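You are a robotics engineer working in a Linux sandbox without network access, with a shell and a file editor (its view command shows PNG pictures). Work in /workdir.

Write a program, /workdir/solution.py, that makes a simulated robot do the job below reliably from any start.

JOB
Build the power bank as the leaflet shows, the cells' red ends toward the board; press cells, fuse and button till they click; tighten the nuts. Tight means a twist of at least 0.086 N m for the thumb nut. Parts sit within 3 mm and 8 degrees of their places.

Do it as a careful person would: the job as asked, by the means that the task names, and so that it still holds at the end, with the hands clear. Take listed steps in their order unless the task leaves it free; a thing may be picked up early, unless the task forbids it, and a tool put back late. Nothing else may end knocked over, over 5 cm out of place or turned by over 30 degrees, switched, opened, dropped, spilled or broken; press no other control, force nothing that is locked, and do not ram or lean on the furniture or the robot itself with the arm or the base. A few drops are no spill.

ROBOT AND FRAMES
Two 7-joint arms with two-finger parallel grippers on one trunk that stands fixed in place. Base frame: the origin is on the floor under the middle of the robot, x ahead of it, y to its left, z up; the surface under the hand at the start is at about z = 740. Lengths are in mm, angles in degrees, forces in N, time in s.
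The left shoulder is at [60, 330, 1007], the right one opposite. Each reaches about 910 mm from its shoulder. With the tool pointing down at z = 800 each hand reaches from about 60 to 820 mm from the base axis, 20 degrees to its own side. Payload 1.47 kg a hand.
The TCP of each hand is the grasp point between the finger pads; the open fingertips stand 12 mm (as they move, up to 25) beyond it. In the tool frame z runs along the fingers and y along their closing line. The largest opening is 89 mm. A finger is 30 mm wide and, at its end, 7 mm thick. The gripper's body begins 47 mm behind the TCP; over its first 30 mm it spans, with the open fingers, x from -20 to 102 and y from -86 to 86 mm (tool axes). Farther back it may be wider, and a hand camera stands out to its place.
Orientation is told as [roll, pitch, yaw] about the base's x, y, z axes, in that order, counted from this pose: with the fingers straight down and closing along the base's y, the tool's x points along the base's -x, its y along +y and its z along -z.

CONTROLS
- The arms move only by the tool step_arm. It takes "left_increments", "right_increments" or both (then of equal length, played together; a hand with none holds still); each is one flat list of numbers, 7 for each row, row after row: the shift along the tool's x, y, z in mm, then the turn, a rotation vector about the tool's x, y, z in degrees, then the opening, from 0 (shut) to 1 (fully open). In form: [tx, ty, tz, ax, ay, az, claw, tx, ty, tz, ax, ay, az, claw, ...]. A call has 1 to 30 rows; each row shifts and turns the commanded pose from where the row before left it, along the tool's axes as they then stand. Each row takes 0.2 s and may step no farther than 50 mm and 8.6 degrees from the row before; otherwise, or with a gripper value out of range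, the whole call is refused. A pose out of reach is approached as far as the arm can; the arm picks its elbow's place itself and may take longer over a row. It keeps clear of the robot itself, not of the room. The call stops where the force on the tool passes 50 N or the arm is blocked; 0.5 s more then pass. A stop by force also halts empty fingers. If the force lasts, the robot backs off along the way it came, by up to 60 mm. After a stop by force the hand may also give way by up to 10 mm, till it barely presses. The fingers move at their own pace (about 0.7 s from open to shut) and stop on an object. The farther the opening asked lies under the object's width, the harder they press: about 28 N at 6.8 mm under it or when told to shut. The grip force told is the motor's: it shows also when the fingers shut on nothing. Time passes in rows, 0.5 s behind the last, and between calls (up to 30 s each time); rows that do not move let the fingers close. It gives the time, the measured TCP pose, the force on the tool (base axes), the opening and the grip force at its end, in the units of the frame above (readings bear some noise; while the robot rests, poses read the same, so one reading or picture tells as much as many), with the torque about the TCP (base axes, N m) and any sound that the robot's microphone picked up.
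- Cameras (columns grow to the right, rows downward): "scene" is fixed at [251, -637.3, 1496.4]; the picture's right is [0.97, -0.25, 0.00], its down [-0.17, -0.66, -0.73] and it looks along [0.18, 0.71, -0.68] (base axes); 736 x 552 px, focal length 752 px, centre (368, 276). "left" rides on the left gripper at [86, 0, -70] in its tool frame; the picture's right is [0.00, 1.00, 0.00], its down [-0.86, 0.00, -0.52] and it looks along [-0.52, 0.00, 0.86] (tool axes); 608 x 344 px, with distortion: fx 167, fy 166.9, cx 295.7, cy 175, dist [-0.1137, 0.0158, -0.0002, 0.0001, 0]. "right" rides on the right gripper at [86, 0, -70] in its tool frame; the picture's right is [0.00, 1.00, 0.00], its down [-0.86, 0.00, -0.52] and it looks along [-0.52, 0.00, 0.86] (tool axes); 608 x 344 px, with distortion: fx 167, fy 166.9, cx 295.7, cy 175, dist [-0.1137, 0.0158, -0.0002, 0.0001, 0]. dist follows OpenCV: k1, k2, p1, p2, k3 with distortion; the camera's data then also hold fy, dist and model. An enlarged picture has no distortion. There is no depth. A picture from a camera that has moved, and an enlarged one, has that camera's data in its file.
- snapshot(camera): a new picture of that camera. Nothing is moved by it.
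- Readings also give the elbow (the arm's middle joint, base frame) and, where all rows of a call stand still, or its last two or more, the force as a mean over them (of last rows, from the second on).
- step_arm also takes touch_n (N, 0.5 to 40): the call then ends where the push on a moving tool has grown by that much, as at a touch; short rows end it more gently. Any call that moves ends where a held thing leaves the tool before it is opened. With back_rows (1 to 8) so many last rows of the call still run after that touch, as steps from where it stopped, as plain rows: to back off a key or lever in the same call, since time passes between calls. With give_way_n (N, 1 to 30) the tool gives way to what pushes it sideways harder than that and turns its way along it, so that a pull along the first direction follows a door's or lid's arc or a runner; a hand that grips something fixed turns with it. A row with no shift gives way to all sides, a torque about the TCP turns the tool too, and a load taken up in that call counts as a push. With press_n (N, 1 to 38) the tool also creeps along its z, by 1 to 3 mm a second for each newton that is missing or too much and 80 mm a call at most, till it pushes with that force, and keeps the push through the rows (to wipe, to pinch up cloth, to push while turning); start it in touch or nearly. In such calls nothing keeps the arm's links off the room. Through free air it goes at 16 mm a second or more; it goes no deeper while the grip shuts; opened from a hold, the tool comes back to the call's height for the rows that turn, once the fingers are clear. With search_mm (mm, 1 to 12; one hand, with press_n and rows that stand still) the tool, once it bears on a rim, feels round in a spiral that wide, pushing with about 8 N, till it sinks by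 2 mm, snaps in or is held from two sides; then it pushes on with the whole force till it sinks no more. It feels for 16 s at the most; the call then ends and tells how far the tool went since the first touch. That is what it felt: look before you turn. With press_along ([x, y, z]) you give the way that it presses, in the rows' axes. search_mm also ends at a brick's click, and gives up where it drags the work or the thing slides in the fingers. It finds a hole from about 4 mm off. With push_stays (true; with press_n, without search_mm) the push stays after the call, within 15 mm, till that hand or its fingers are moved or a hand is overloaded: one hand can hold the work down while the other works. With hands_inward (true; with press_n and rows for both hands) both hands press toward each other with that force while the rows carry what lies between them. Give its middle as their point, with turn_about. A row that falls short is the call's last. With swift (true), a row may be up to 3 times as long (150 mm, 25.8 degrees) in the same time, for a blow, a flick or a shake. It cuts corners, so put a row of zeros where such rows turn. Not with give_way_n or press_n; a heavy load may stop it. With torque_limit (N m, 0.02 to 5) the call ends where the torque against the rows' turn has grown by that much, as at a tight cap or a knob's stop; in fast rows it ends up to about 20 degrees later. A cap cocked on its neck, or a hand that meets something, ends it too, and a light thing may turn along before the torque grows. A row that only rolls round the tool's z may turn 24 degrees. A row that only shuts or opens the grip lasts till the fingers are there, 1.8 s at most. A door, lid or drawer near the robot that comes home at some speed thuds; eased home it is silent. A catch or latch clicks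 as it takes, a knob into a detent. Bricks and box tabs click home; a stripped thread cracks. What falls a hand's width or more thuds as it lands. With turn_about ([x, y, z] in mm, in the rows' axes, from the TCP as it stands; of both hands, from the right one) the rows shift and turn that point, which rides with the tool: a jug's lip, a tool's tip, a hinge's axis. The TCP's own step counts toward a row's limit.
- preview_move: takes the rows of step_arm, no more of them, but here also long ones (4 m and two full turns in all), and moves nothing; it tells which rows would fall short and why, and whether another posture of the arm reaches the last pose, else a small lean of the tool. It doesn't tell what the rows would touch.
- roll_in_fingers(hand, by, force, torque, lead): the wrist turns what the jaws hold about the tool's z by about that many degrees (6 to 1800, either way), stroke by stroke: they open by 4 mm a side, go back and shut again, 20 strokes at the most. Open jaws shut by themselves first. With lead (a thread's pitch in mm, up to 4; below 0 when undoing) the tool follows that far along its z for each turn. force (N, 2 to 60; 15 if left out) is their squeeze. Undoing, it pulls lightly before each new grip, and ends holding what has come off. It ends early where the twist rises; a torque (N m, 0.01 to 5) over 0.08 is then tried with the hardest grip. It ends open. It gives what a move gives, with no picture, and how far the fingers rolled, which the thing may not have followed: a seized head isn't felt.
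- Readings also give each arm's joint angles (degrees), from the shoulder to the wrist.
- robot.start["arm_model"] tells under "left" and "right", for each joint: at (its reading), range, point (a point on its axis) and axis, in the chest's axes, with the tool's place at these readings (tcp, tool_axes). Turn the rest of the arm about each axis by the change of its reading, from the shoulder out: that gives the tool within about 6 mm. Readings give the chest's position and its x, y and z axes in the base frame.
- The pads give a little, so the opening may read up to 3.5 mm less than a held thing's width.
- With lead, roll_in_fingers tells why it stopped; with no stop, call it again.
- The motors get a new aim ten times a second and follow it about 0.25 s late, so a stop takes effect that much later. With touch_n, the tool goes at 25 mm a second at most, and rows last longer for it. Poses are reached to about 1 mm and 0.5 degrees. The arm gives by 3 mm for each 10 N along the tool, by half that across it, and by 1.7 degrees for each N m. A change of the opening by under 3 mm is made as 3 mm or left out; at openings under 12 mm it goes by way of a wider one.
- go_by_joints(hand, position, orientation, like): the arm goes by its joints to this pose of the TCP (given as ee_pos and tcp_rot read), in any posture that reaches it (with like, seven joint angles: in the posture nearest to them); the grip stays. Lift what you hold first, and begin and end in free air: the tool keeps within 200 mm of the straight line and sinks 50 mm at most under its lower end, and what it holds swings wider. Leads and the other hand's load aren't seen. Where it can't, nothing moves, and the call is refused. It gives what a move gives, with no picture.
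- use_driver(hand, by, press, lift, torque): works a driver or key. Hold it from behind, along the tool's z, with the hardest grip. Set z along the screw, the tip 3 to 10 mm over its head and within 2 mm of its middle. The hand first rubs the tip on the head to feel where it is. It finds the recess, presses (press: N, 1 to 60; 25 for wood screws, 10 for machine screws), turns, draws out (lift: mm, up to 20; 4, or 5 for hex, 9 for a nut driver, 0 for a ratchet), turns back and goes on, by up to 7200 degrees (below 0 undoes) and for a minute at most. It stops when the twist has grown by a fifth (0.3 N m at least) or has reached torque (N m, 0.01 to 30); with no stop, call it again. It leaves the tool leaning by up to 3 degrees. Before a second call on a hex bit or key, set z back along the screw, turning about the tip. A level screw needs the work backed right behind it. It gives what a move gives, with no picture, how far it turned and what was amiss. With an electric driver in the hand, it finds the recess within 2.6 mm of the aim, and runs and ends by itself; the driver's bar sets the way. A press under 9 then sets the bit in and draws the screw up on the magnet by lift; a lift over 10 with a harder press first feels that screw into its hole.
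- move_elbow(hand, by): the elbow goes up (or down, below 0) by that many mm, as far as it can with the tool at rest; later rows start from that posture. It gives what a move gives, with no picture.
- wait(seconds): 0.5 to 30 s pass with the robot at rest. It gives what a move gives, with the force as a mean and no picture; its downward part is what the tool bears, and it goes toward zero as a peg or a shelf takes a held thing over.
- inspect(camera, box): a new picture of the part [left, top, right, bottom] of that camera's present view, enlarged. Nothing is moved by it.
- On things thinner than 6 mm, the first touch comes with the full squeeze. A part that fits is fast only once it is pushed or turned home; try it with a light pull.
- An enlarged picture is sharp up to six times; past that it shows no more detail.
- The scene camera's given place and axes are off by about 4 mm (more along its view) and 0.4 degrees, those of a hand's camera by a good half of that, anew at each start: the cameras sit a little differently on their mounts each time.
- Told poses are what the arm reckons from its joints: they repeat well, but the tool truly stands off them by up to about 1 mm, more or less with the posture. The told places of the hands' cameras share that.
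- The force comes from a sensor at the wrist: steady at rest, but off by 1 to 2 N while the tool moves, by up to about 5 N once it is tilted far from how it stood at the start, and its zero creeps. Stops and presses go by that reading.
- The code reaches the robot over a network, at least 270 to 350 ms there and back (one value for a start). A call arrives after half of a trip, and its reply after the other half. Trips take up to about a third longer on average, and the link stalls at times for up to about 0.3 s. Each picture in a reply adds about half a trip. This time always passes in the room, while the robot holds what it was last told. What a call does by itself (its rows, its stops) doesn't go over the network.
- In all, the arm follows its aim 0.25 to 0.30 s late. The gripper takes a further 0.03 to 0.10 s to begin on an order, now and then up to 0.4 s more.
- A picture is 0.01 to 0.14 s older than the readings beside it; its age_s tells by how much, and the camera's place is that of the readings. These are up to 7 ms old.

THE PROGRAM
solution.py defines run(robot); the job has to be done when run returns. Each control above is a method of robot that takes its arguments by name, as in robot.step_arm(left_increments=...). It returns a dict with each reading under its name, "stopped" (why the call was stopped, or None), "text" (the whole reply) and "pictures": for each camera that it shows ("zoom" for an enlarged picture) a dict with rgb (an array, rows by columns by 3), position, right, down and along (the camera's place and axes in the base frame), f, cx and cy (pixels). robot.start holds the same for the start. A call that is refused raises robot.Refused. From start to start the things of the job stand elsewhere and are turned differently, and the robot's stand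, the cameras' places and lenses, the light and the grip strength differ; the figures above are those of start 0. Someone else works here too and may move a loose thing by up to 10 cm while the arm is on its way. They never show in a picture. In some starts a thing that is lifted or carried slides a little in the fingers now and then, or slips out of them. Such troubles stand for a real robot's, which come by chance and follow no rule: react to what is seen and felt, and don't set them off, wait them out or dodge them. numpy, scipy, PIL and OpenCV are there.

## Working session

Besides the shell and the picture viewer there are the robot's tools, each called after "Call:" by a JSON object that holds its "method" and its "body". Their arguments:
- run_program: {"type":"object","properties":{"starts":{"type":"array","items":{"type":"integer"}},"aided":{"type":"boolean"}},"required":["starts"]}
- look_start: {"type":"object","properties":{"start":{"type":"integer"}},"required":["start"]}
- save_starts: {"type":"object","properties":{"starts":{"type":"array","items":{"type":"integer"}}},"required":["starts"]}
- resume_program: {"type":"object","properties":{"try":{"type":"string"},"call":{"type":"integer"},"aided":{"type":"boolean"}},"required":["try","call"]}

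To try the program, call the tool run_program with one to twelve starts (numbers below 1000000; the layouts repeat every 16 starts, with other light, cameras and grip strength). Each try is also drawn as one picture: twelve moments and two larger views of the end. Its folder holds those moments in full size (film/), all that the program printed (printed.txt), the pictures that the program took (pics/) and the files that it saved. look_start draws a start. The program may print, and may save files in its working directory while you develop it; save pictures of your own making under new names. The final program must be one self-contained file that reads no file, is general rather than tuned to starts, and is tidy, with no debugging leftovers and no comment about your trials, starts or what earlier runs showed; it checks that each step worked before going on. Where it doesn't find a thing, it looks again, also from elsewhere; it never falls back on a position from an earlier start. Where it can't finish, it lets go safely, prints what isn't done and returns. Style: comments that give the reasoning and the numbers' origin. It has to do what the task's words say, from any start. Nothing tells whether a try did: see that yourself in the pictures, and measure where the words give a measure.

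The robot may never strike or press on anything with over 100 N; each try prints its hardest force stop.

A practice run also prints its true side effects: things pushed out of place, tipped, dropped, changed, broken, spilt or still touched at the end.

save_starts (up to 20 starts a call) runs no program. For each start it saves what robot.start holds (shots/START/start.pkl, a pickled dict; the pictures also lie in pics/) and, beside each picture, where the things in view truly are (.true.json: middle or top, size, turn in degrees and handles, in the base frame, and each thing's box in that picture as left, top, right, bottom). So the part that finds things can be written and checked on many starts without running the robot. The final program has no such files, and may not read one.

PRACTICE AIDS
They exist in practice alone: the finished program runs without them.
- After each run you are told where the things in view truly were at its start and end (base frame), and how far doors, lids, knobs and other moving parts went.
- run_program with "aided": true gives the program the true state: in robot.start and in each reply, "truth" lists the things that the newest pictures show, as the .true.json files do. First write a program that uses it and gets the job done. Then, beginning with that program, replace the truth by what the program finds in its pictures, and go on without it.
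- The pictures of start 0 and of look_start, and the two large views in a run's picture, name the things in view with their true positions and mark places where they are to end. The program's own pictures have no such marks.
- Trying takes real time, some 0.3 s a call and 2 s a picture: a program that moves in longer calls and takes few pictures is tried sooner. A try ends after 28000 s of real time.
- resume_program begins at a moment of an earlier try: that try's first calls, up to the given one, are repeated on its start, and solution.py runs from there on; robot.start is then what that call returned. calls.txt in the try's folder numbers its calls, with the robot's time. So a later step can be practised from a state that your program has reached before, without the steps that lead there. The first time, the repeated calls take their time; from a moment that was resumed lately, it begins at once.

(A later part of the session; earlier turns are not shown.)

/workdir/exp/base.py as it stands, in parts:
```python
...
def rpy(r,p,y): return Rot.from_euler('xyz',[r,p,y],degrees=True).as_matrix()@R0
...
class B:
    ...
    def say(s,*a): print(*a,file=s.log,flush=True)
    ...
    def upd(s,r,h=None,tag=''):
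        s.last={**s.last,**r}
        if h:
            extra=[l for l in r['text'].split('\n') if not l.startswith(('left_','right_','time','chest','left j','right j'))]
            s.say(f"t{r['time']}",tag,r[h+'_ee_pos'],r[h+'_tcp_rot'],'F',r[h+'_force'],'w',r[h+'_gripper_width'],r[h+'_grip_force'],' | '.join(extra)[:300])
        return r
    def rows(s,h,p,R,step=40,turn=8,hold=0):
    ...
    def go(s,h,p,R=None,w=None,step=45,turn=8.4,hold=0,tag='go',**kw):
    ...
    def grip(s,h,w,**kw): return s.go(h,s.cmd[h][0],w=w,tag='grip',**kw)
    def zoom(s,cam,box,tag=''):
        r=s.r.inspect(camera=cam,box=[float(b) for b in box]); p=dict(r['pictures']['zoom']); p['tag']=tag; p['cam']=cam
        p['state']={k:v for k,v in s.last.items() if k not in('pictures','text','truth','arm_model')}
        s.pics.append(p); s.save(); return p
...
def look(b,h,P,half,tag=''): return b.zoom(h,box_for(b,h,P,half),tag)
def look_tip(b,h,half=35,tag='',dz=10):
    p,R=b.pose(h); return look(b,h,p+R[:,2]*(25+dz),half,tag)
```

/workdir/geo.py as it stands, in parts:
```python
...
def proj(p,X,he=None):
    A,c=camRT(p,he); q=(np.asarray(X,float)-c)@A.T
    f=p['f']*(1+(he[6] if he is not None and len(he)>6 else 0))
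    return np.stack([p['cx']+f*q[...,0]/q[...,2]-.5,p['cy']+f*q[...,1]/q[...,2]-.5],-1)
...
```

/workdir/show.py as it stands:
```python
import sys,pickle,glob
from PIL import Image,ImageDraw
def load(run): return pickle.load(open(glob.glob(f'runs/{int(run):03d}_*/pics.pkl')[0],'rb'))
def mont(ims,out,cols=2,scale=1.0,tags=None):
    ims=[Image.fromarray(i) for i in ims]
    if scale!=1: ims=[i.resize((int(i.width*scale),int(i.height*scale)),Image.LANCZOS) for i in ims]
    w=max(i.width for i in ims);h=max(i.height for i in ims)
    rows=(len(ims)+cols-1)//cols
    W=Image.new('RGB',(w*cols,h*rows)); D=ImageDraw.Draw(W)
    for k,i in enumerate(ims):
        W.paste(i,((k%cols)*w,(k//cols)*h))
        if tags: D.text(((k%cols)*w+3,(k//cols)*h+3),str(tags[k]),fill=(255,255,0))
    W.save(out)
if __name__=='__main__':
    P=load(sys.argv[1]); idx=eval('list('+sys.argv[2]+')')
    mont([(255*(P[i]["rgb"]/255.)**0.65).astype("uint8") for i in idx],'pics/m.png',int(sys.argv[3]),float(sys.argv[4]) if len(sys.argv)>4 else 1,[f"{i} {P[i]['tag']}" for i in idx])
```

```bash
cd /workdir; d=$(ls -d runs/* | tail -1); cat $d/log.txt; sed -i 's/mont(\[P\[i\]\[.rgb.\] for/mont([(255*(P[i]["rgb"]\/255.)**0.65).astype("uint8") for/' show.py; python3 show.py 6 "range(18)" 4 0.8
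```

```text
t1.6 go [349.1, 420.2, 1050.2] [-0.2, -0.1, 0.0] F [0.3, 0.0, 0.2] w 88.7 0.0 
t3.8 go [277.5, 54.2, 829.3] [-0.3, 0.3, -0.1] F [-0.5, -0.1, 0.2] w 19.7 0.0 
t4.9 go [277.9, 54.2, 829.8] [-0.1, 0.2, -0.1] F [-0.2, -0.3, 0.1] w 19.7 0.0 
t6.3 go [277.3, 54.7, 784.3] [0.0, 0.1, -0.1] F [0.2, -0.3, 0.6] w 19.7 0.1 
t7.5 grip [277.4, 54.6, 784.4] [0.0, 0.1, -0.1] F [0.3, -0.5, 0.3] w 2.7 25.3 
t8.8 go [277.3, 55.1, 835.8] [0.0, 0.1, -0.1] F [-0.2, 0.3, 0.3] w 2.7 24.8 
t10.8 go [407.1, 9.6, 835.1] [0.0, 0.1, 0.0] F [0.1, 0.2, 0.1] w 2.7 24.3 
t12.3 go [407.2, 8.9, 821.2] [0.0, 0.1, -0.1] F [0.0, -0.1, 0.2] w 2.7 25.0 
t16.6 go [406.8, 8.8, 794.4] [0.0, 0.1, -0.1] F [-0.1, 0.1, 0.7] w 2.7 24.9 stopped in row 15 (right hand): the force on the tool changed by as much as was asked; the commanded pose now lies on the row's line, as far along as the tool got
t18.3 grip [406.9, 8.8, 794.4] [0.0, 0.1, -0.1] F [0.1, 0.2, 0.2] w 11.9 0.1 
t19.5 go [407.4, 9.3, 830.6] [0.0, 0.1, -0.1] F [-0.6, 0.2, 0.1] w 11.9 0.0 
t21.5 go [277.7, 94.7, 829.7] [-0.1, 0.0, -0.1] F [0.1, 0.7, 0.4] w 20.1 0.1 
t23.0 go [277.6, 94.6, 784.0] [0.0, 0.1, -0.1] F [-0.4, 0.2, 0.5] w 20.1 0.0 
t24.4 grip [277.6, 94.6, 784.2] [0.0, 0.1, -0.1] F [-0.5, 0.4, 0.5] w 2.7 24.8 
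t25.6 go [278.0, 94.4, 834.3] [-0.1, 0.1, -0.1] F [-0.2, -0.2, 0.2] w 2.7 25.2 
t27.5 go [407.2, 78.8, 835.1] [0.0, 0.1, 0.0] F [-0.4, 0.1, 0.3] w 2.7 24.9 
t29.0 go [406.7, 78.7, 820.3] [0.0, 0.1, -0.1] F [-0.2, -0.2, 0.3] w 2.7 25.3 
t33.6 go [406.5, 78.7, 791.2] [0.0, 0.1, -0.1] F [-0.2, 0.1, 0.9] w 2.7 24.8 stopped in row 15 (right hand): the force on the tool changed by as much as was asked; the commanded pose now lies on the row's line, as far along as the tool got
t35.2 grip [406.5, 78.7, 791.1] [0.0, 0.1, -0.1] F [-0.3, 0.0, 0.6] w 11.9 0.2 
t36.3 go [406.5, 78.5, 830.1] [0.0, 0.1, -0.1] F [0.0, 0.4, 0.1] w 11.9 0.1 
t38.4 go [277.5, 134.1, 829.7] [-0.1, 0.0, -0.1] F [-0.4, -0.5, 0.0] w 20.1 0.1 
t39.6 go [277.6, 134.8, 788.5] [-0.1, 0.1, -0.1] F [-0.4, 0.2, 0.2] w 20.1 0.1 
t40.8 grip [277.5, 134.7, 788.3] [0.0, 0.1, -0.1] F [-0.4, 0.3, 0.2] w 2.7 25.2 
t42.1 go [277.5, 134.4, 834.4] [0.0, 0.1, -0.1] F [-0.2, 0.0, 0.1] w 2.7 25.3 
t44.0 go [406.5, 149.1, 834.1] [-0.1, 0.2, 0.0] F [-0.2, 0.3, 0.0] w 2.7 25.0 
t45.4 go [406.6, 147.9, 824.7] [0.0, 0.1, -0.1] F [-0.5, -0.1, 0.4] w 2.7 24.8 
t49.1 go [406.9, 148.6, 802.0] [0.0, 0.1, -0.1] F [-0.5, -0.1, 0.3] w 2.7 24.8 
t50.8 grip [406.9, 148.6, 802.3] [0.0, 0.1, -0.1] F [-0.4, 0.2, 0.5] w 11.9 0.1 
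t51.9 go [406.8, 148.5, 830.7] [0.0, 0.1, -0.1] F [-0.1, -0.2, 0.1] w 11.9 0.0 
t53.8 go [308.5, 182.9, 850.5] [0.1, 0.0, -11.1] F [-0.4, -0.2, 0.5] w 34.0 0.0 
t55.3 go [307.3, 183.3, 769.9] [0.0, 0.1, -11.1] F [-0.6, 0.0, 0.3] w 34.0 0.0 
t56.7 grip [307.3, 183.3, 770.2] [0.1, 0.1, -11.1] F [-0.7, -0.1, 0.5] w 18.4 28.1 
t58.1 go [308.2, 184.0, 850.2] [0.1, 0.1, -11.2] F [-0.2, 0.2, 0.1] w 18.4 28.4 
t61.4 go [418.2, 43.8, 850.7] [-0.1, 0.1, -90.0] F [-0.6, 0.3, 0.1] w 18.4 27.7 
t62.8 go [418.0, 43.9, 820.3] [-0.1, 0.0, -89.9] F [0.2, 0.0, 0.1] w 18.4 28.1 
t65.9 go [418.2, 44.1, 803.0] [-0.1, 0.0, -89.9] F [-0.3, -0.1, 0.2] w 18.4 27.6 
t67.6 grip [418.2, 44.1, 803.2] [-0.1, 0.0, -89.9] F [-0.3, -0.1, 0.7] w 24.1 0.1 
t69.0 go [417.8, 43.6, 816.2] [-0.1, 0.0, -89.9] F [-0.6, 0.3, 0.3] w 24.1 0.2 
t70.3 grip [417.7, 43.6, 816.0] [-0.1, 0.0, -89.9] F [-0.4, 0.3, 0.3] w 0.0 22.5 
t73.5 go [418.0, 43.9, 793.1] [-0.1, 0.0, -89.9] F [-0.2, 0.2, 0.4] w 0.0 22.3 
t75.6 press6 [419.2, 44.3, 792.0] [0.0, 0.1, -90.0] F [-1.5, -1.9, 7.1] w 0.0 22.3 
t77.3 press10 [419.3, 44.4, 791.9] [0.1, 0.1, -89.9] F [-2.3, -2.5, 10.6] w 0.0 21.6 
t78.9 press15 [419.8, 45.1, 791.7] [0.1, 0.2, -89.9] F [-3.9, -4.2, 15.9] w 0.0 21.8 heard: snap
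t80.5 press20 [419.9, 45.1, 791.6] [0.1, 0.2, -89.9] F [-5.8, -5.5, 21.6] w 0.0 22.8 
t82.2 press30 [420.0, 45.1, 791.5] [0.2, 0.1, -89.9] F [-7.9, -9.1, 30.8] w 0.0 22.1 
t83.2 go [417.7, 44.1, 813.0] [-0.1, 0.0, -89.9] F [-0.1, 0.1, 0.2] w 0.0 22.1 
```

View /workdir/pics/m.png

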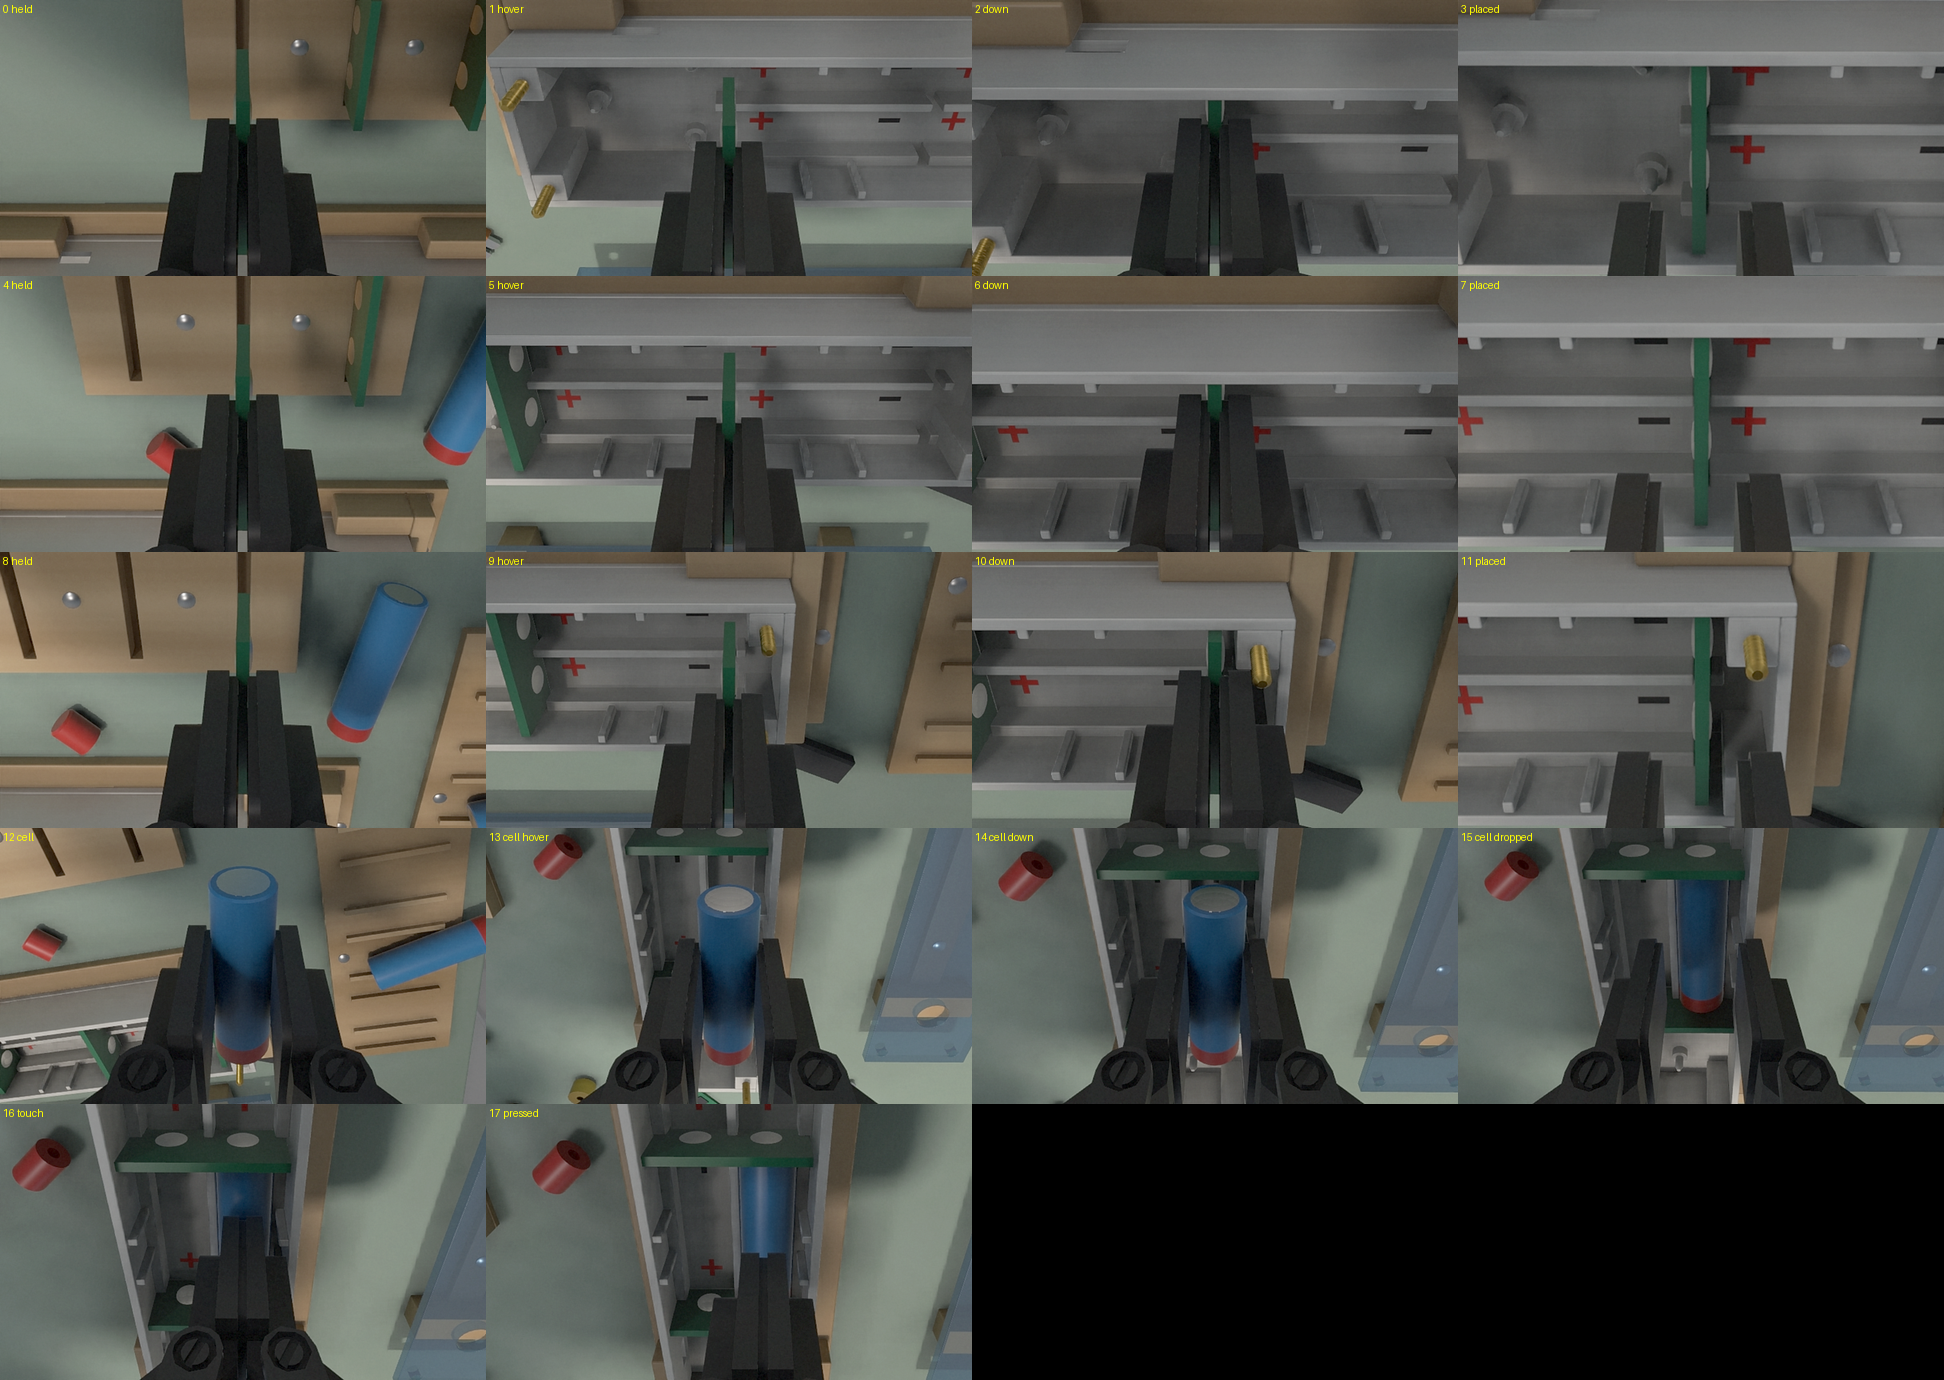

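View /workdir/pics/m2.png

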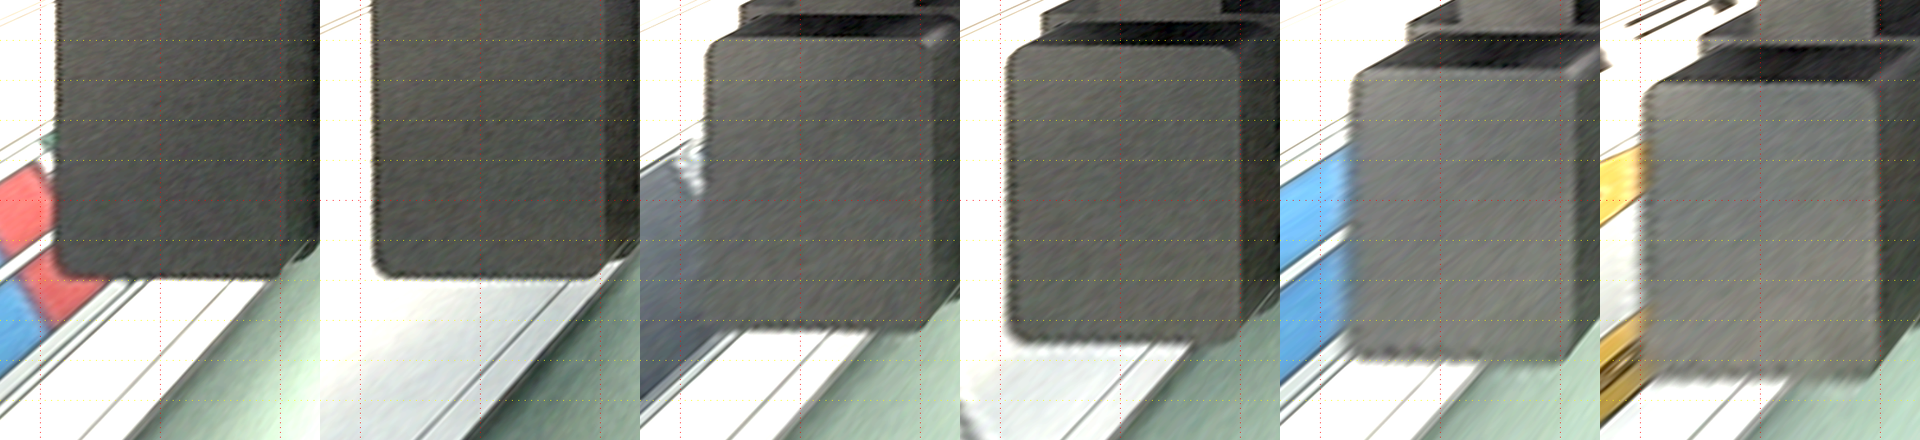

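```bash
cd /workdir; cat >> exp/base.py <<'E'
def yaw_of(R): return np.degrees(np.arctan2(-R[1,0],-R[0,0]))
def travel(b,h,x,y,z,yaw,w=None):
    "vertical tool; turn the way that joint 7 allows"
    sg=1 if h=='right' else -1; sh=np.array([60,-330*sg]); p,R=b.cmd[h]
    hd=lambda q:np.degrees(np.arctan2(q[1]-sh[1],q[0]-sh[0]))
    j=b.last[h+'_joint angles'][6]; d=(yaw-yaw_of(R)+180)%360-180
    d=min((d-360,d,d+360),key=lambda d:abs(j+sg*(hd([x,y])-hd(p)-d)))
    if w is not None: b.claw[h]=min(1,w/88.7)
    n=int(np.ceil(abs(d)/23.9)); turn=[0,0,0,0,0,-d/max(n,1),b.claw[h]]*n
    R2=Rot.from_euler('z',d,degrees=True).as_matrix()@R
    if abs(j-sg*d)<170:
        b.cmd[h]=(p,R2); rows=turn+b.rows(h,np.array([x,y,z],float),rpy(0,0,yaw),45)
    else: rows=b.rows(h,np.array([x,y,z],float),R,45)+turn
    b.upd(b.r.step_arm(**{h+'_increments':[float(v) for v in rows]}),h,'travel'); b.cmd[h]=(np.array([x,y,z],float),rpy(0,0,yaw)); b.say('   joints',b.last[h+'_joint angles'],b.last[h+'_elbow'])
E
cat > exp/e4.py <<'E'
def run(robot):
    b=B(robot); h='right'; CX,CY=407.07,55.0
    b.cmd['right']=(np.array([418.1,44.05,830.]),rpy(0,0,-90)); b.cmd['left']=(np.array([350,420,1050.]),rpy(0,0,0))
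    b.z(h,870); travel(b,h,350,-350,950,-90)
    h='left'
    for (x,y,z,yaw),(cx,cy),py in (((610,182,749,-16),(-11.1,-10.95),90),((385,272,754,108),(11.1,58.8),-90),((224,212,749,52),(-11.1,58.8),90)):
        travel(b,h,x,y,850,yaw+py+90,w=34); b.z(h,z+25-4,hold=1); b.grip(h,0); b.z(h,850)
        travel(b,h,CX+cx,CY+cy,850,py if py>0 else 270); b.z(h,820,hold=1); look_tip(b,h,45,'cell hover',5)
        b.z(h,740+37.5+25,step=4,touch_n=3)
        b.grip(h,24); b.z(h,812,w=0,hold=2)
        b.z(h,740+27+25,step=4,touch_n=3)
        b.go(h,b.cmd[h][0],hold=3,press_n=18,tag=f'press')
        b.z(h,850)
    travel(b,h,468,178,850,154+90,w=26); b.z(h,742+25,hold=1); b.grip(h,0); b.z(h,850)
    travel(b,h,CX,CY+58.9,850,180); b.z(h,815,hold=1); look_tip(b,h,45,'clamp hover',5)
    b.z(h,740+28+25,step=3,touch_n=3); b.grip(h,22); b.z(h,850); look(b,h,[CX,CY+40,765],45,'clamp')
    travel(b,h,350,400,950,90)
    h='right'
    travel(b,h,498,-167,850,146+90,w=24); b.z(h,742+25,hold=1); b.grip(h,0); b.z(h,850)
    travel(b,h,CX,CY-10.95,850,180); b.z(h,815,hold=1); look_tip(b,h,45,'clamp hover',5)
    b.z(h,740+28+25,step=3,touch_n=3); b.grip(h,22); b.z(h,850); look(b,h,[CX,CY,765],45,'clamp')
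    a=np.radians(-142.24); ey=np.array([-np.sin(a),np.cos(a)]); g=np.array([384.97,-135.15])-4*ey
    travel(b,h,*g,850,-142.24+90,w=28); b.z(h,740+6+25,hold=1); b.grip(h,0); b.z(h,850)
    travel(b,h,CX-4,CY-74.5,850,0); b.z(h,815,hold=1); look_tip(b,h,45,'board hover',5)
    b.z(h,740+15+6+25,step=3,touch_n=3); look_tip(b,h,35,'board down',0); b.grip(h,22); b.z(h,850); look(b,h,[CX,CY-74,765],35,'board')
    travel(b,h,CX+86,CY-74.5,820,0,w=88);look(b,h,[CX,CY-74,765],35,'board')
E
cat exp/base.py exp/e4.py > solution.py
```

```text
(no output)
```

Call:
{"method": "resume_program", "body": {"try": "runs/006_start0", "call": 64}}

```text
start 0: the program ran to its end; ended at 210 s after 78 calls; force stops 2, the hardest at 62 N; side effects: none; picture: runs/007_start0/film.png
truly, at the start (base frame, mm): contact plate middle [278.0, 135.0, 755.0], turned -90.0 degrees; contact plate middle [278.0, 95.0, 755.0], turned -90.0 degrees; contact plate middle [278.0, 55.0, 755.0], turned -90.0 degrees; cell clamp middle [468.0, 178.0, 744.0], turned 154.0 degrees; cell clamp middle [498.0, -167.0, 744.0], turned 146.0 degrees; circuit board middle [386.0, -135.0, 750.0], turned -142.0 degrees; clear cover middle [523.0, 55.0, 756.0], turned -90.0 degrees; blue cell middle [610.0, 182.0, 749.0], turned -16.0 degrees; blue cell middle [385.0, 272.0, 754.0], turned 108.0 degrees; blue cell middle [224.0, 212.0, 749.0], turned 52.0 degrees; blue cell middle [308.0, 184.0, 749.0], turned -11.0 degrees; orange fuse middle [493.0, -107.0, 743.0], turned -41.0 degrees; red button cap middle [345.0, 64.0, 747.0], turned 132.0 degrees; thumb nut middle [320.0, -108.0, 745.0], turned 75.0 degrees; thumb nut middle [264.0, -138.0, 745.0], turned -120.0 degrees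; thumb nut middle [262.0, -61.0, 745.0], turned -178.0 degrees
truly, at the end (base frame, mm): contact plate middle [408.0, 150.0, 762.0], turned -90.0 degrees; contact plate middle [409.0, 80.0, 762.0], turned -90.0 degrees; contact plate middle [408.0, 10.0, 762.0], turned -90.0 degrees; cell clamp middle [470.0, 177.0, 744.0], turned 154.0 degrees; cell clamp middle [498.0, -167.0, 744.0], turned 146.0 degrees; circuit board middle [408.0, -19.0, 764.0], turned -90.0 degrees; clear cover middle [523.0, 55.0, 756.0], turned -90.0 degrees; blue cell middle [398.0, 45.0, 759.0], turned -90.0 degrees; blue cell middle [420.0, 115.0, 759.0], turned -90.0 degrees; blue cell middle [398.0, 115.0, 759.0], turned -90.0 degrees; blue cell middle [420.0, 45.0, 759.0], turned -90.0 degrees; orange fuse middle [493.0, -107.0, 743.0], turned -41.0 degrees; red button cap middle [345.0, 64.0, 747.0], turned 132.0 degrees; thumb nut middle [320.0, -108.0, 745.0], turned 75.0 degrees; thumb nut middle [264.0, -138.0, 745.0], turned -120.0 degrees; thumb nut middle [262.0, -61.0, 745.0], turned -178.0 degrees
```

```bash
cd /workdir; d=$(ls -d runs/* | tail -1); cut -c1-150 $d/log.txt | grep -v ' go \[' ;  grep stopped $d/log.txt | cut -c1-110; python3 show.py 7 "range(11)" 4 0.8
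```

```text
t88.3 travel [350.2, -349.1, 951.8] [0.0, -0.1, -89.9] F [-0.2, -0.1, 0.4] w 0.0 22.2 
   joints [25.0, -39.4, -25.1, 150.5, -17.2, 67.1, -78.1] [-66.0, -413.1, 1264.0]
t92.6 travel [611.1, 182.7, 850.0] [0.0, -0.1, 164.3] F [0.4, 0.4, 0.4] w 33.7 0.1 
   joints [33.4, 28.0, -21.3, 101.3, 12.3, 53.1, -8.8] [221.1, 246.1, 1243.2]
t95.2 grip [609.9, 182.6, 770.2] [0.0, 0.0, 164.1] F [0.0, 0.3, 0.3] w 18.4 28.0 
t99.6 travel [395.7, 44.7, 850.2] [0.2, 0.1, 90.2] F [0.3, 0.2, -0.3] w 18.4 27.8 
   joints [41.2, 4.4, -0.9, 132.7, 0.4, 43.0, -49.8] [117.0, 281.1, 1294.8]
t104.7 grip [396.3, 44.3, 802.8] [0.1, 0.0, 89.8] F [0.1, 0.1, 0.4] w 24.1 0.0 
t109.8 press [397.0, 43.5, 794.1] [0.2, 0.2, 89.8] F [-4.8, 4.4, 19.0] w 0.0 22.8 
t113.4 travel [385.7, 273.0, 850.2] [0.1, 0.1, 108.0] F [0.1, -0.1, 0.4] w 34.0 0.0 
   joints [24.7, -16.3, -15.4, 154.4, -6.2, 41.6, -57.5] [35.1, 356.9, 1302.0]
t116.1 grip [385.8, 272.4, 775.5] [0.1, 0.0, 107.9] F [0.6, 0.4, 0.3] w 18.4 27.9 
t120.7 travel [418.5, 113.6, 850.3] [0.0, -0.1, -90.6] F [0.3, 0.1, -0.1] w 18.4 27.6 
   joints [11.7, 0.6, 19.4, 137.4, -0.1, 42.0, 120.6] [108.0, 302.2, 1299.1]
t125.4 grip [418.4, 113.8, 803.0] [-0.1, -0.1, -90.0] F [0.2, 0.3, 0.5] w 24.1 0.0 
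t130.6 press [420.0, 113.2, 792.9] [0.2, -0.1, -90.1] F [-5.5, 4.8, 19.8] w 0.0 21.8 heard: snap
t134.1 travel [223.4, 212.8, 848.6] [0.5, -0.1, -128.2] F [0.4, 0.2, 0.4] w 34.0 0.0 
   joints [23.1, -54.6, 16.5, 177.3, 16.3, 56.7, 75.7] [-139.0, 398.1, 1218.0]
t137.9 grip [224.4, 212.4, 769.6] [0.2, -0.2, -128.1] F [0.1, -0.3, 0.4] w 18.4 28.3 
t142.4 travel [396.5, 114.0, 850.0] [-0.1, 0.1, 89.8] F [0.1, 0.2, -0.2] w 18.4 28.1 
   joints [128.8, -81.6, -77.8, 134.3, -75.5, 92.6, -5.9] [280.9, 522.0, 1060.9]
t147.1 grip [395.6, 114.0, 802.7] [0.0, 0.1, 89.8] F [0.5, 0.1, 0.4] w 24.1 0.0 
t152.3 press [395.7, 113.8, 793.1] [0.1, 0.2, 89.7] F [-3.4, 5.4, 17.9] w 0.0 23.3 
t156.4 travel [467.8, 179.3, 849.6] [0.1, -0.3, -115.9] F [0.6, 0.4, 0.2] w 25.8 0.0 
   joints [119.6, -67.1, -84.4, 128.1, -68.3, 80.1, 131.1] [237.8, 536.9, 1126.0]
t159.0 grip [468.7, 178.4, 770.6] [-0.3, -0.7, -115.9] F [5.1, -0.6, -2.4] w 20.7 0.1 stops so far: 1, the hardest at 62 N | stopped in row 1 (left ha
t162.2 travel [407.4, 113.3, 852.0] [1.4, -0.3, -179.9] F [0.8, 0.3, 0.3] w 0.0 20.1 stops so far: 1, the hardest at 62 N
   joints [127.0, -74.0, -80.2, 133.1, -71.2, 84.7, 80.9] [269.3, 522.0, 1096.1]
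t167.8 grip [407.5, 111.8, 794.0] [1.4, -0.1, -179.9] F [0.3, -1.1, 2.7] w 21.8 0.1 stops so far: 1, the hardest at 62 N
t173.3 travel [348.1, 402.1, 940.1] [-1.1, 1.8, 90.0] F [0.3, 0.2, 0.3] w 22.1 0.0 stops so far: 1, the hardest at 62 N
   joints [78.1, -97.7, -53.7, 144.3, -63.0, 114.7, -43.5] [40.9, 627.1, 999.2]
t176.5 travel [496.9, -167.2, 850.8] [0.1, -0.1, -123.9] F [-0.3, 0.3, 0.3] w 24.1 0.1 stops so far: 1, the hardest at 62 N
   joints [29.6, 8.8, -9.3, 127.1, 1.8, 44.4, -37.0] [148.1, -290.0, 1289.0]
t180.1 grip [497.3, -166.9, 773.0] [-0.3, -0.6, -123.9] F [0.0, 0.0, 0.4] w 0.0 22.8 stops so far: 2, the hardest at 62 N
t183.9 travel [407.9, 45.2, 846.6] [0.6, 0.3, 179.8] F [0.2, -0.1, 0.2] w 0.0 22.3 stops so far: 2, the hardest at 62 N
   joints [48.3, 16.7, -1.0, 116.7, -0.5, 46.9, 47.9] [150.1, -230.0, 1273.0]
t189.3 grip [407.7, 44.7, 793.7] [0.5, 0.3, 179.8] F [-0.2, 0.2, 0.7] w 22.1 0.1 stops so far: 2, the hardest at 62 N
t194.8 travel [383.2, -132.0, 853.2] [-0.6, -0.5, -52.1] F [0.4, 0.5, 0.0] w 27.9 0.1 stops so far: 2, the hardest at 62 N
   joints [21.9, -6.6, 9.9, 144.6, 0.9, 42.4, -96.8] [73.0, -314.9, 1304.1]
t198.2 grip [383.0, -132.8, 774.4] [-0.6, -0.5, -52.0] F [-0.4, 0.1, 0.9] w 16.0 27.8 stops so far: 2, the hardest at 62 N
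t201.5 travel [403.8, -20.2, 849.1] [-0.3, 0.6, -0.1] F [-0.1, 0.3, 0.4] w 16.0 28.3 stops so far: 2, the hardest at 62 N
   joints [29.5, 8.8, 12.7, 127.3, -2.5, 44.9, -136.0] [137.0, -272.8, 1289.0]
t206.3 grip [402.5, -20.0, 810.9] [-0.2, 0.7, -0.1] F [-0.6, -0.2, 0.4] w 22.1 0.1 stops so far: 2, the hardest at 62 N
t209.2 travel [493.5, -20.4, 819.0] [-0.3, 0.9, -0.1] F [-0.1, -0.1, 0.3] w 88.1 0.1 stops so far: 2, the hardest at 62 N
   joints [28.7, 23.5, 7.3, 111.9, -3.7, 45.7, -141.9] [200.9, -245.1, 1254.9]
t103.4 go [396.3, 44.2, 802.8] [0.1, 0.0, 89.8] F [0.3, 0.0, 0.9] w 18.0 28.2 stopped in row 5 (left hand): th
t108.2 go [396.1, 44.2, 794.3] [0.1, 0.0, 89.8] F [0.2, 0.2, 1.0] w 0.0 23.1 stopped in row 5 (left hand): the
t129.0 go [418.9, 113.4, 793.3] [-0.1, -0.1, -90.0] F [0.2, 0.2, 0.6] w 0.0 22.2 stopped in row 5 (left hand):
t150.7 go [395.6, 113.8, 793.2] [0.0, 0.1, 89.8] F [0.3, 0.1, 0.7] w 0.0 22.5 stopped in row 5 (left hand): th
t159.0 grip [468.7, 178.4, 770.6] [-0.3, -0.7, -115.9] F [5.1, -0.6, -2.4] w 20.7 0.1 stops so far: 1, the har
t178.0 go [497.3, -167.6, 774.3] [-0.2, -0.7, -123.8] F [-0.2, 0.6, 0.4] w 24.1 0.1 stops so far: 2, the harde
t204.6 go [402.5, -20.1, 810.9] [-0.2, 0.7, -0.1] F [-0.4, -0.1, 0.3] w 16.0 27.8 stops so far: 2, the hardest
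```

View /workdir/pics/m.png

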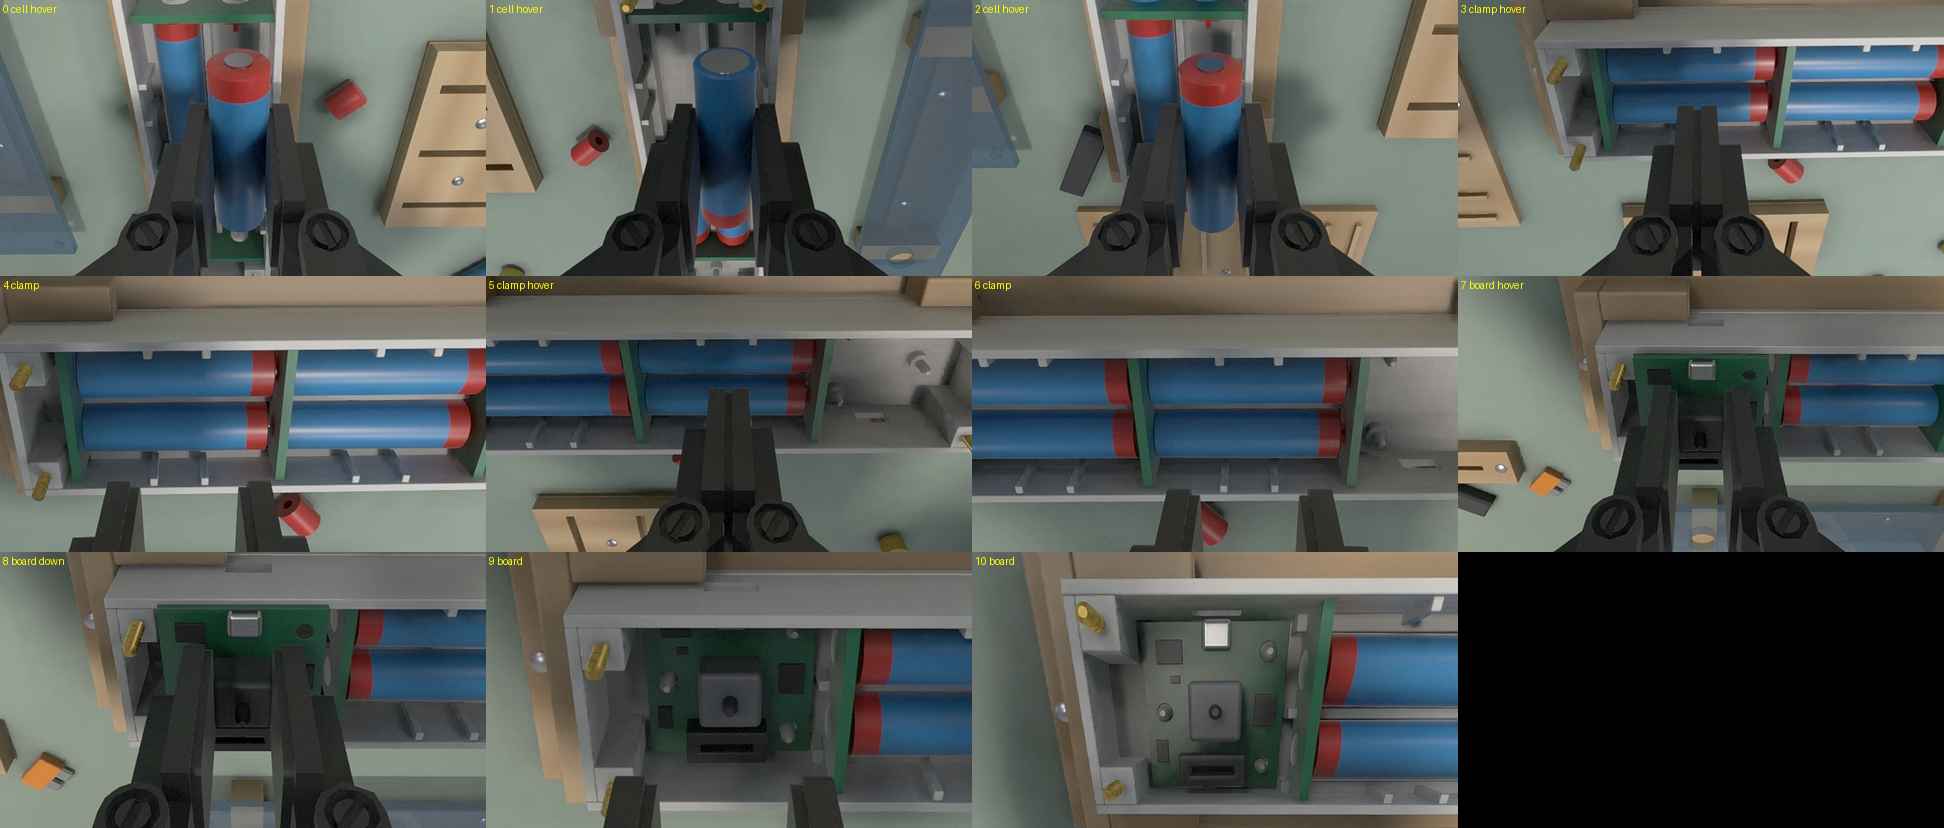

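```bash
cd /workdir; d=$(ls -d runs/* | tail -1); grep heard $d/log.txt | cut -c1-250; sed -n '44,48p;62,65p' $d/log.txt | cut -c1-400;  cat > t2.py <<'E'
from geo import *
exec(open('exp/base.py').read().split('class B')[0])
he=np.load('he0.npy'); P=load(5)
g=lambda a,m:(255*np.clip(a/m,0,1)**0.7).astype(np.uint8)
def rect2(p,c,yaw,z,hx,hy,res):
    a=np.radians(yaw); ex=np.array([np.cos(a),np.sin(a),0]); ey=np.array([-np.sin(a),np.cos(a),0])
    xs=np.arange(-hx,hx,res);ys=np.arange(-hy,hy,res)
    X=np.array([*c,z])+xs[None,:,None]*ex-ys[:,None,None]*ey
    uv=proj(p,X,he).astype(np.float32); im=g(cv2.remap(p['rgb'],uv[...,0],uv[...,1],cv2.INTER_CUBIC),120.)
    for x in range(-hx,hx,5): im[::8,int(round((x+hx)/res))]=(255,255,0) if x else (255,0,0)
    for y in range(-hy,hy,5): im[int(round((y+hy)/res)),::8]=(255,255,0) if y else (255,0,0)
    return im
mont([rect2(P[2],[384.97,-135.15],-142.24,750.3,25,25,.08),rect2(P[3],[384.97,-135.15],-142.24,750.3,25,25,.08),rect2(P[3],[384.97,-135.15],-142.24,753.5,25,25,.08),rect2(P[7],[492.6,-107],-41,745,15,15,.05),rect2(P[7],[492.6,-107],-41,742.5,15,15,.05),rect2(P[23],[344.5,64],132,746.5,15,15,.05)],'pics/m2.png',3)
E
python3 t2.py
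```

```text
t130.6 press [420.0, 113.2, 792.9] [0.2, -0.1, -90.1] F [-5.5, 4.8, 19.8] w 0.0 21.8 heard: snap
t152.3 press [395.7, 113.8, 793.1] [0.1, 0.2, 89.7] F [-3.4, 5.4, 17.9] w 0.0 23.3 
t153.6 go [395.7, 114.1, 842.1] [-0.1, 0.2, 89.8] F [0.3, 0.0, 0.4] w 0.0 22.1 
t156.4 travel [467.8, 179.3, 849.6] [0.1, -0.3, -115.9] F [0.6, 0.4, 0.2] w 25.8 0.0 
   joints [119.6, -67.1, -84.4, 128.1, -68.3, 80.1, 131.1] [237.8, 536.9, 1126.0]
t157.9 go [470.0, 177.3, 784.3] [-0.5, -0.7, -116.2] F [-5.0, 10.1, 37.6] w 28.6 6.5 
t180.1 grip [497.3, -166.9, 773.0] [-0.3, -0.6, -123.9] F [0.0, 0.0, 0.4] w 0.0 22.8 stops so far: 2, the hardest at 62 N
t181.3 go [496.9, -167.2, 848.9] [-0.2, -0.6, -123.9] F [-0.4, -0.4, 0.4] w 0.0 22.6 stops so far: 2, the hardest at 62 N
t183.9 travel [407.9, 45.2, 846.6] [0.6, 0.3, 179.8] F [0.2, -0.1, 0.2] w 0.0 22.3 stops so far: 2, the hardest at 62 N
   joints [48.3, 16.7, -1.0, 116.7, -0.5, 46.9, 47.9] [150.1, -230.0, 1273.0]
```

View /workdir/pics/m2.png

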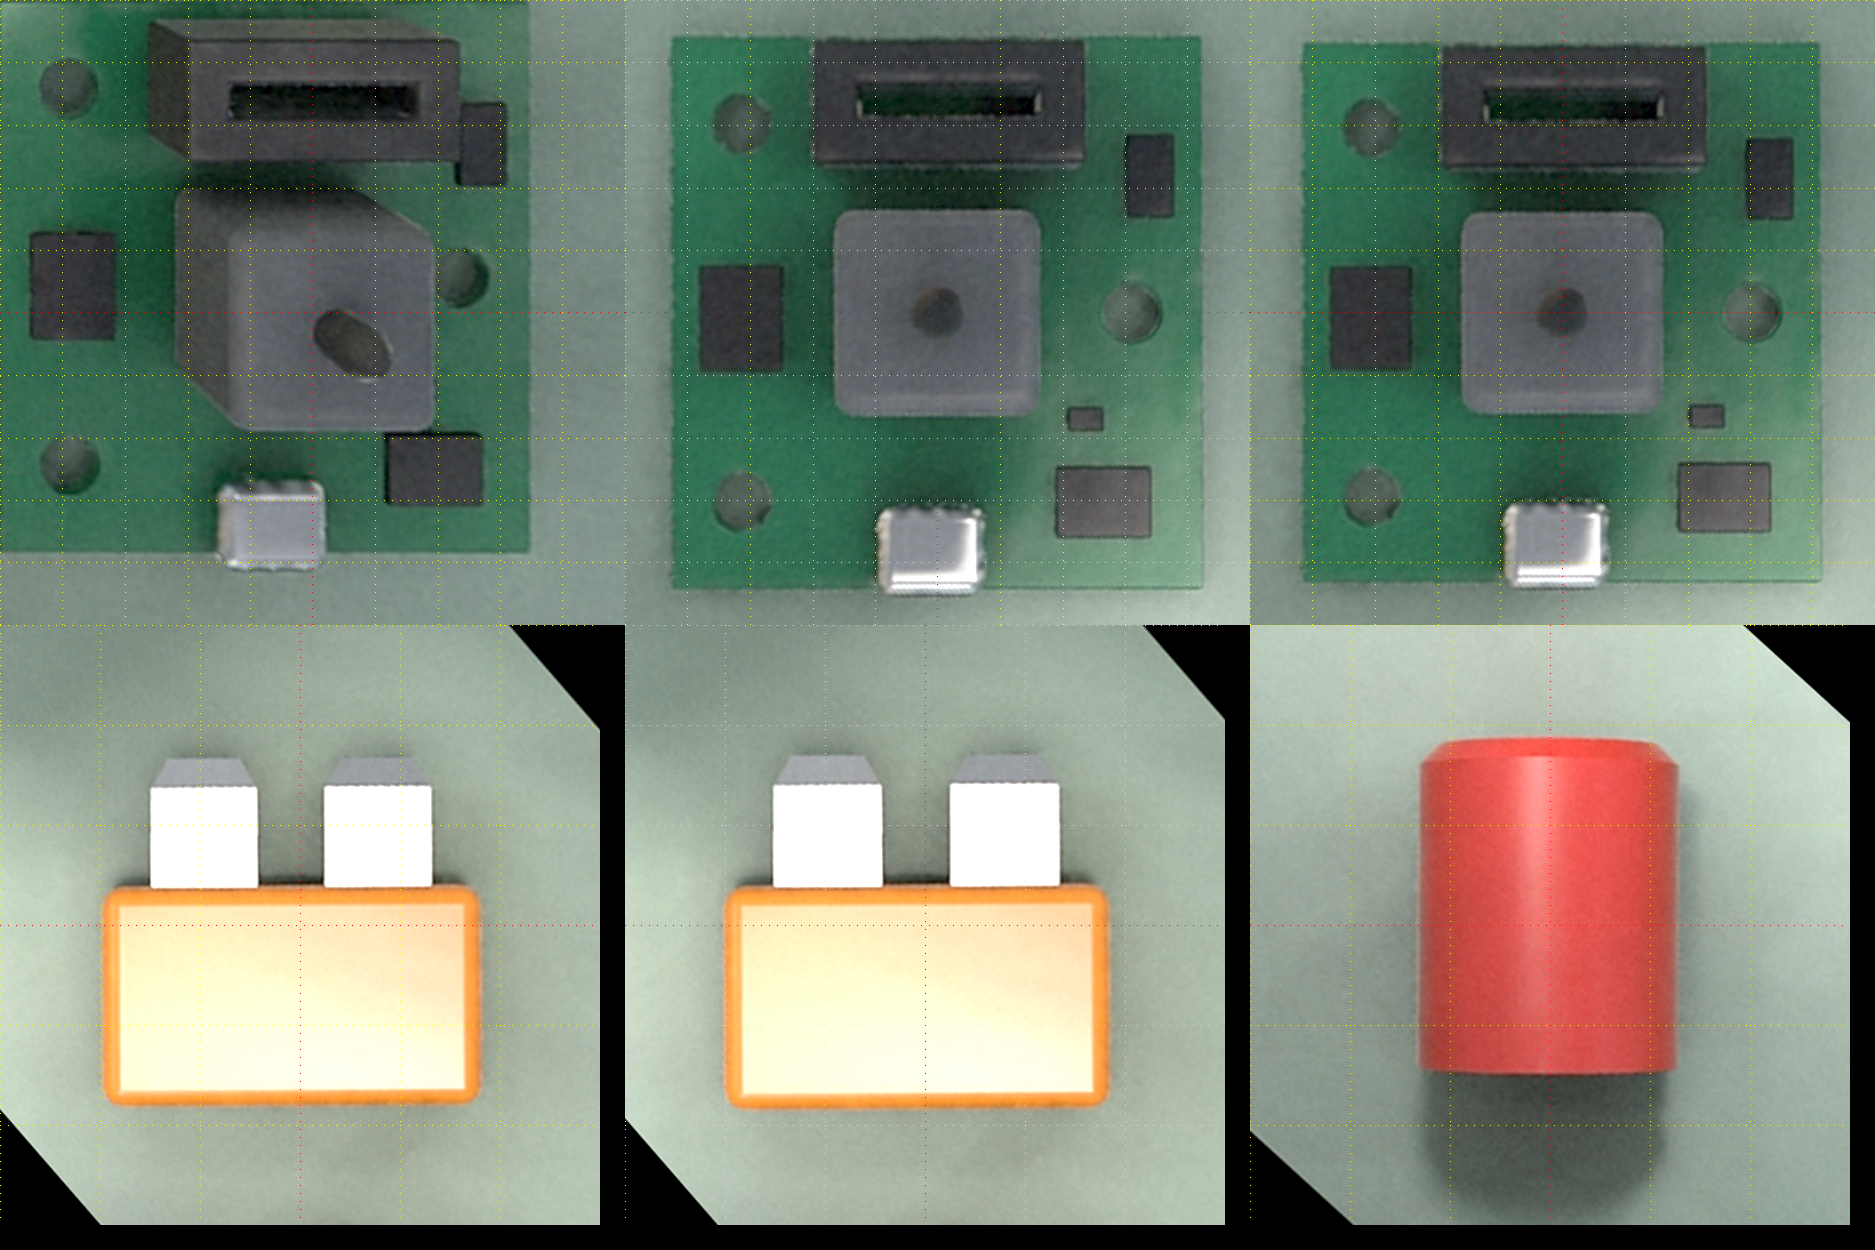

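```bash
cd /workdir; cat >> exp/base.py <<'E'
def frame(x,z):
    x=np.array(x,float);z=np.array(z,float);x/=np.linalg.norm(x);z/=np.linalg.norm(z); return np.stack([x,np.cross(z,x),z],1)
E
cat > exp/e5.py <<'E'
def handover(b,A,Bh,top_in_A,depth,xoff,w):
    sg=1 if A=='right' else -1
    RA=frame([0,-sg,-1],[0,sg,-1]); RB=frame([0,sg,-1],[0,-sg,-1]); H=np.array([450,0,900.])
    b.go(A,H-RA@top_in_A,RA,hold=2); b.say('   joints',b.last[A+'_joint angles'],b.last[A+'_elbow'])
    look_tip(b,A,25,'A sees',0)
    pB=H-RB@np.array([xoff,0,25-depth])
    b.go(Bh,pB-RB[:,2]*50,RB,w=w+12); b.go(Bh,pB-RB[:,2]*15,hold=2); b.say('   joints',b.last[Bh+'_joint angles'],b.last[Bh+'_elbow'])
    look(b,Bh,H,25,'B sees'); look(b,A,H,25,'A sees')
    b.go(Bh,pB,step=3,touch_n=3); look(b,Bh,H,25,'B there')
    b.grip(Bh,0); look(b,Bh,H,25,'B grips'); b.zoom('scene',[250,50,600,312],'scene')
    b.grip(A,w+12); b.go(A,b.cmd[A][0]-RA[:,2]*60); look(b,Bh,H,25,'B has')
def run(robot):
    b=B(robot); h='right'; CX,CY=408.07,56.0
    b.z(h,860); b.go(h,[450,-100,860],rpy(0,0,0))
    b.go('left',[350,300,950],rpy(0,0,90))
    a=np.radians(-41); ex=np.array([np.cos(a),np.sin(a)]); ey=np.array([-ex[1],ex[0]])
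    top=np.array([492.6,-107])-0.4*ex-9*ey; g=top+21*ey
    travel(b,h,*g,830,49+180,w=27); b.z(h,780,hold=1); look_tip(b,h,35,'hover'); b.z(h,765.7,step=3,touch_n=3); b.grip(h,0); b.z(h,860); look_tip(b,h,25,'held',0)
    travel(b,h,450,-100,900,90)
    travel(b,'left',450,200,950,-90)
    handover(b,'right','left',np.array([-21,0,23.2]),5,-9,19)
    b.go('right',[400,-300,950],rpy(0,0,90))
    b.go('left',[400,50,900],rpy(0,0,-90)); travel(b,'left',CX+8,CY-75.5,850,0);b.z('left',818,hold=2); look_tip(b,'left',30,'hover',15)
E
cat exp/base.py exp/e5.py > solution.py
```

```text
(no output)
```

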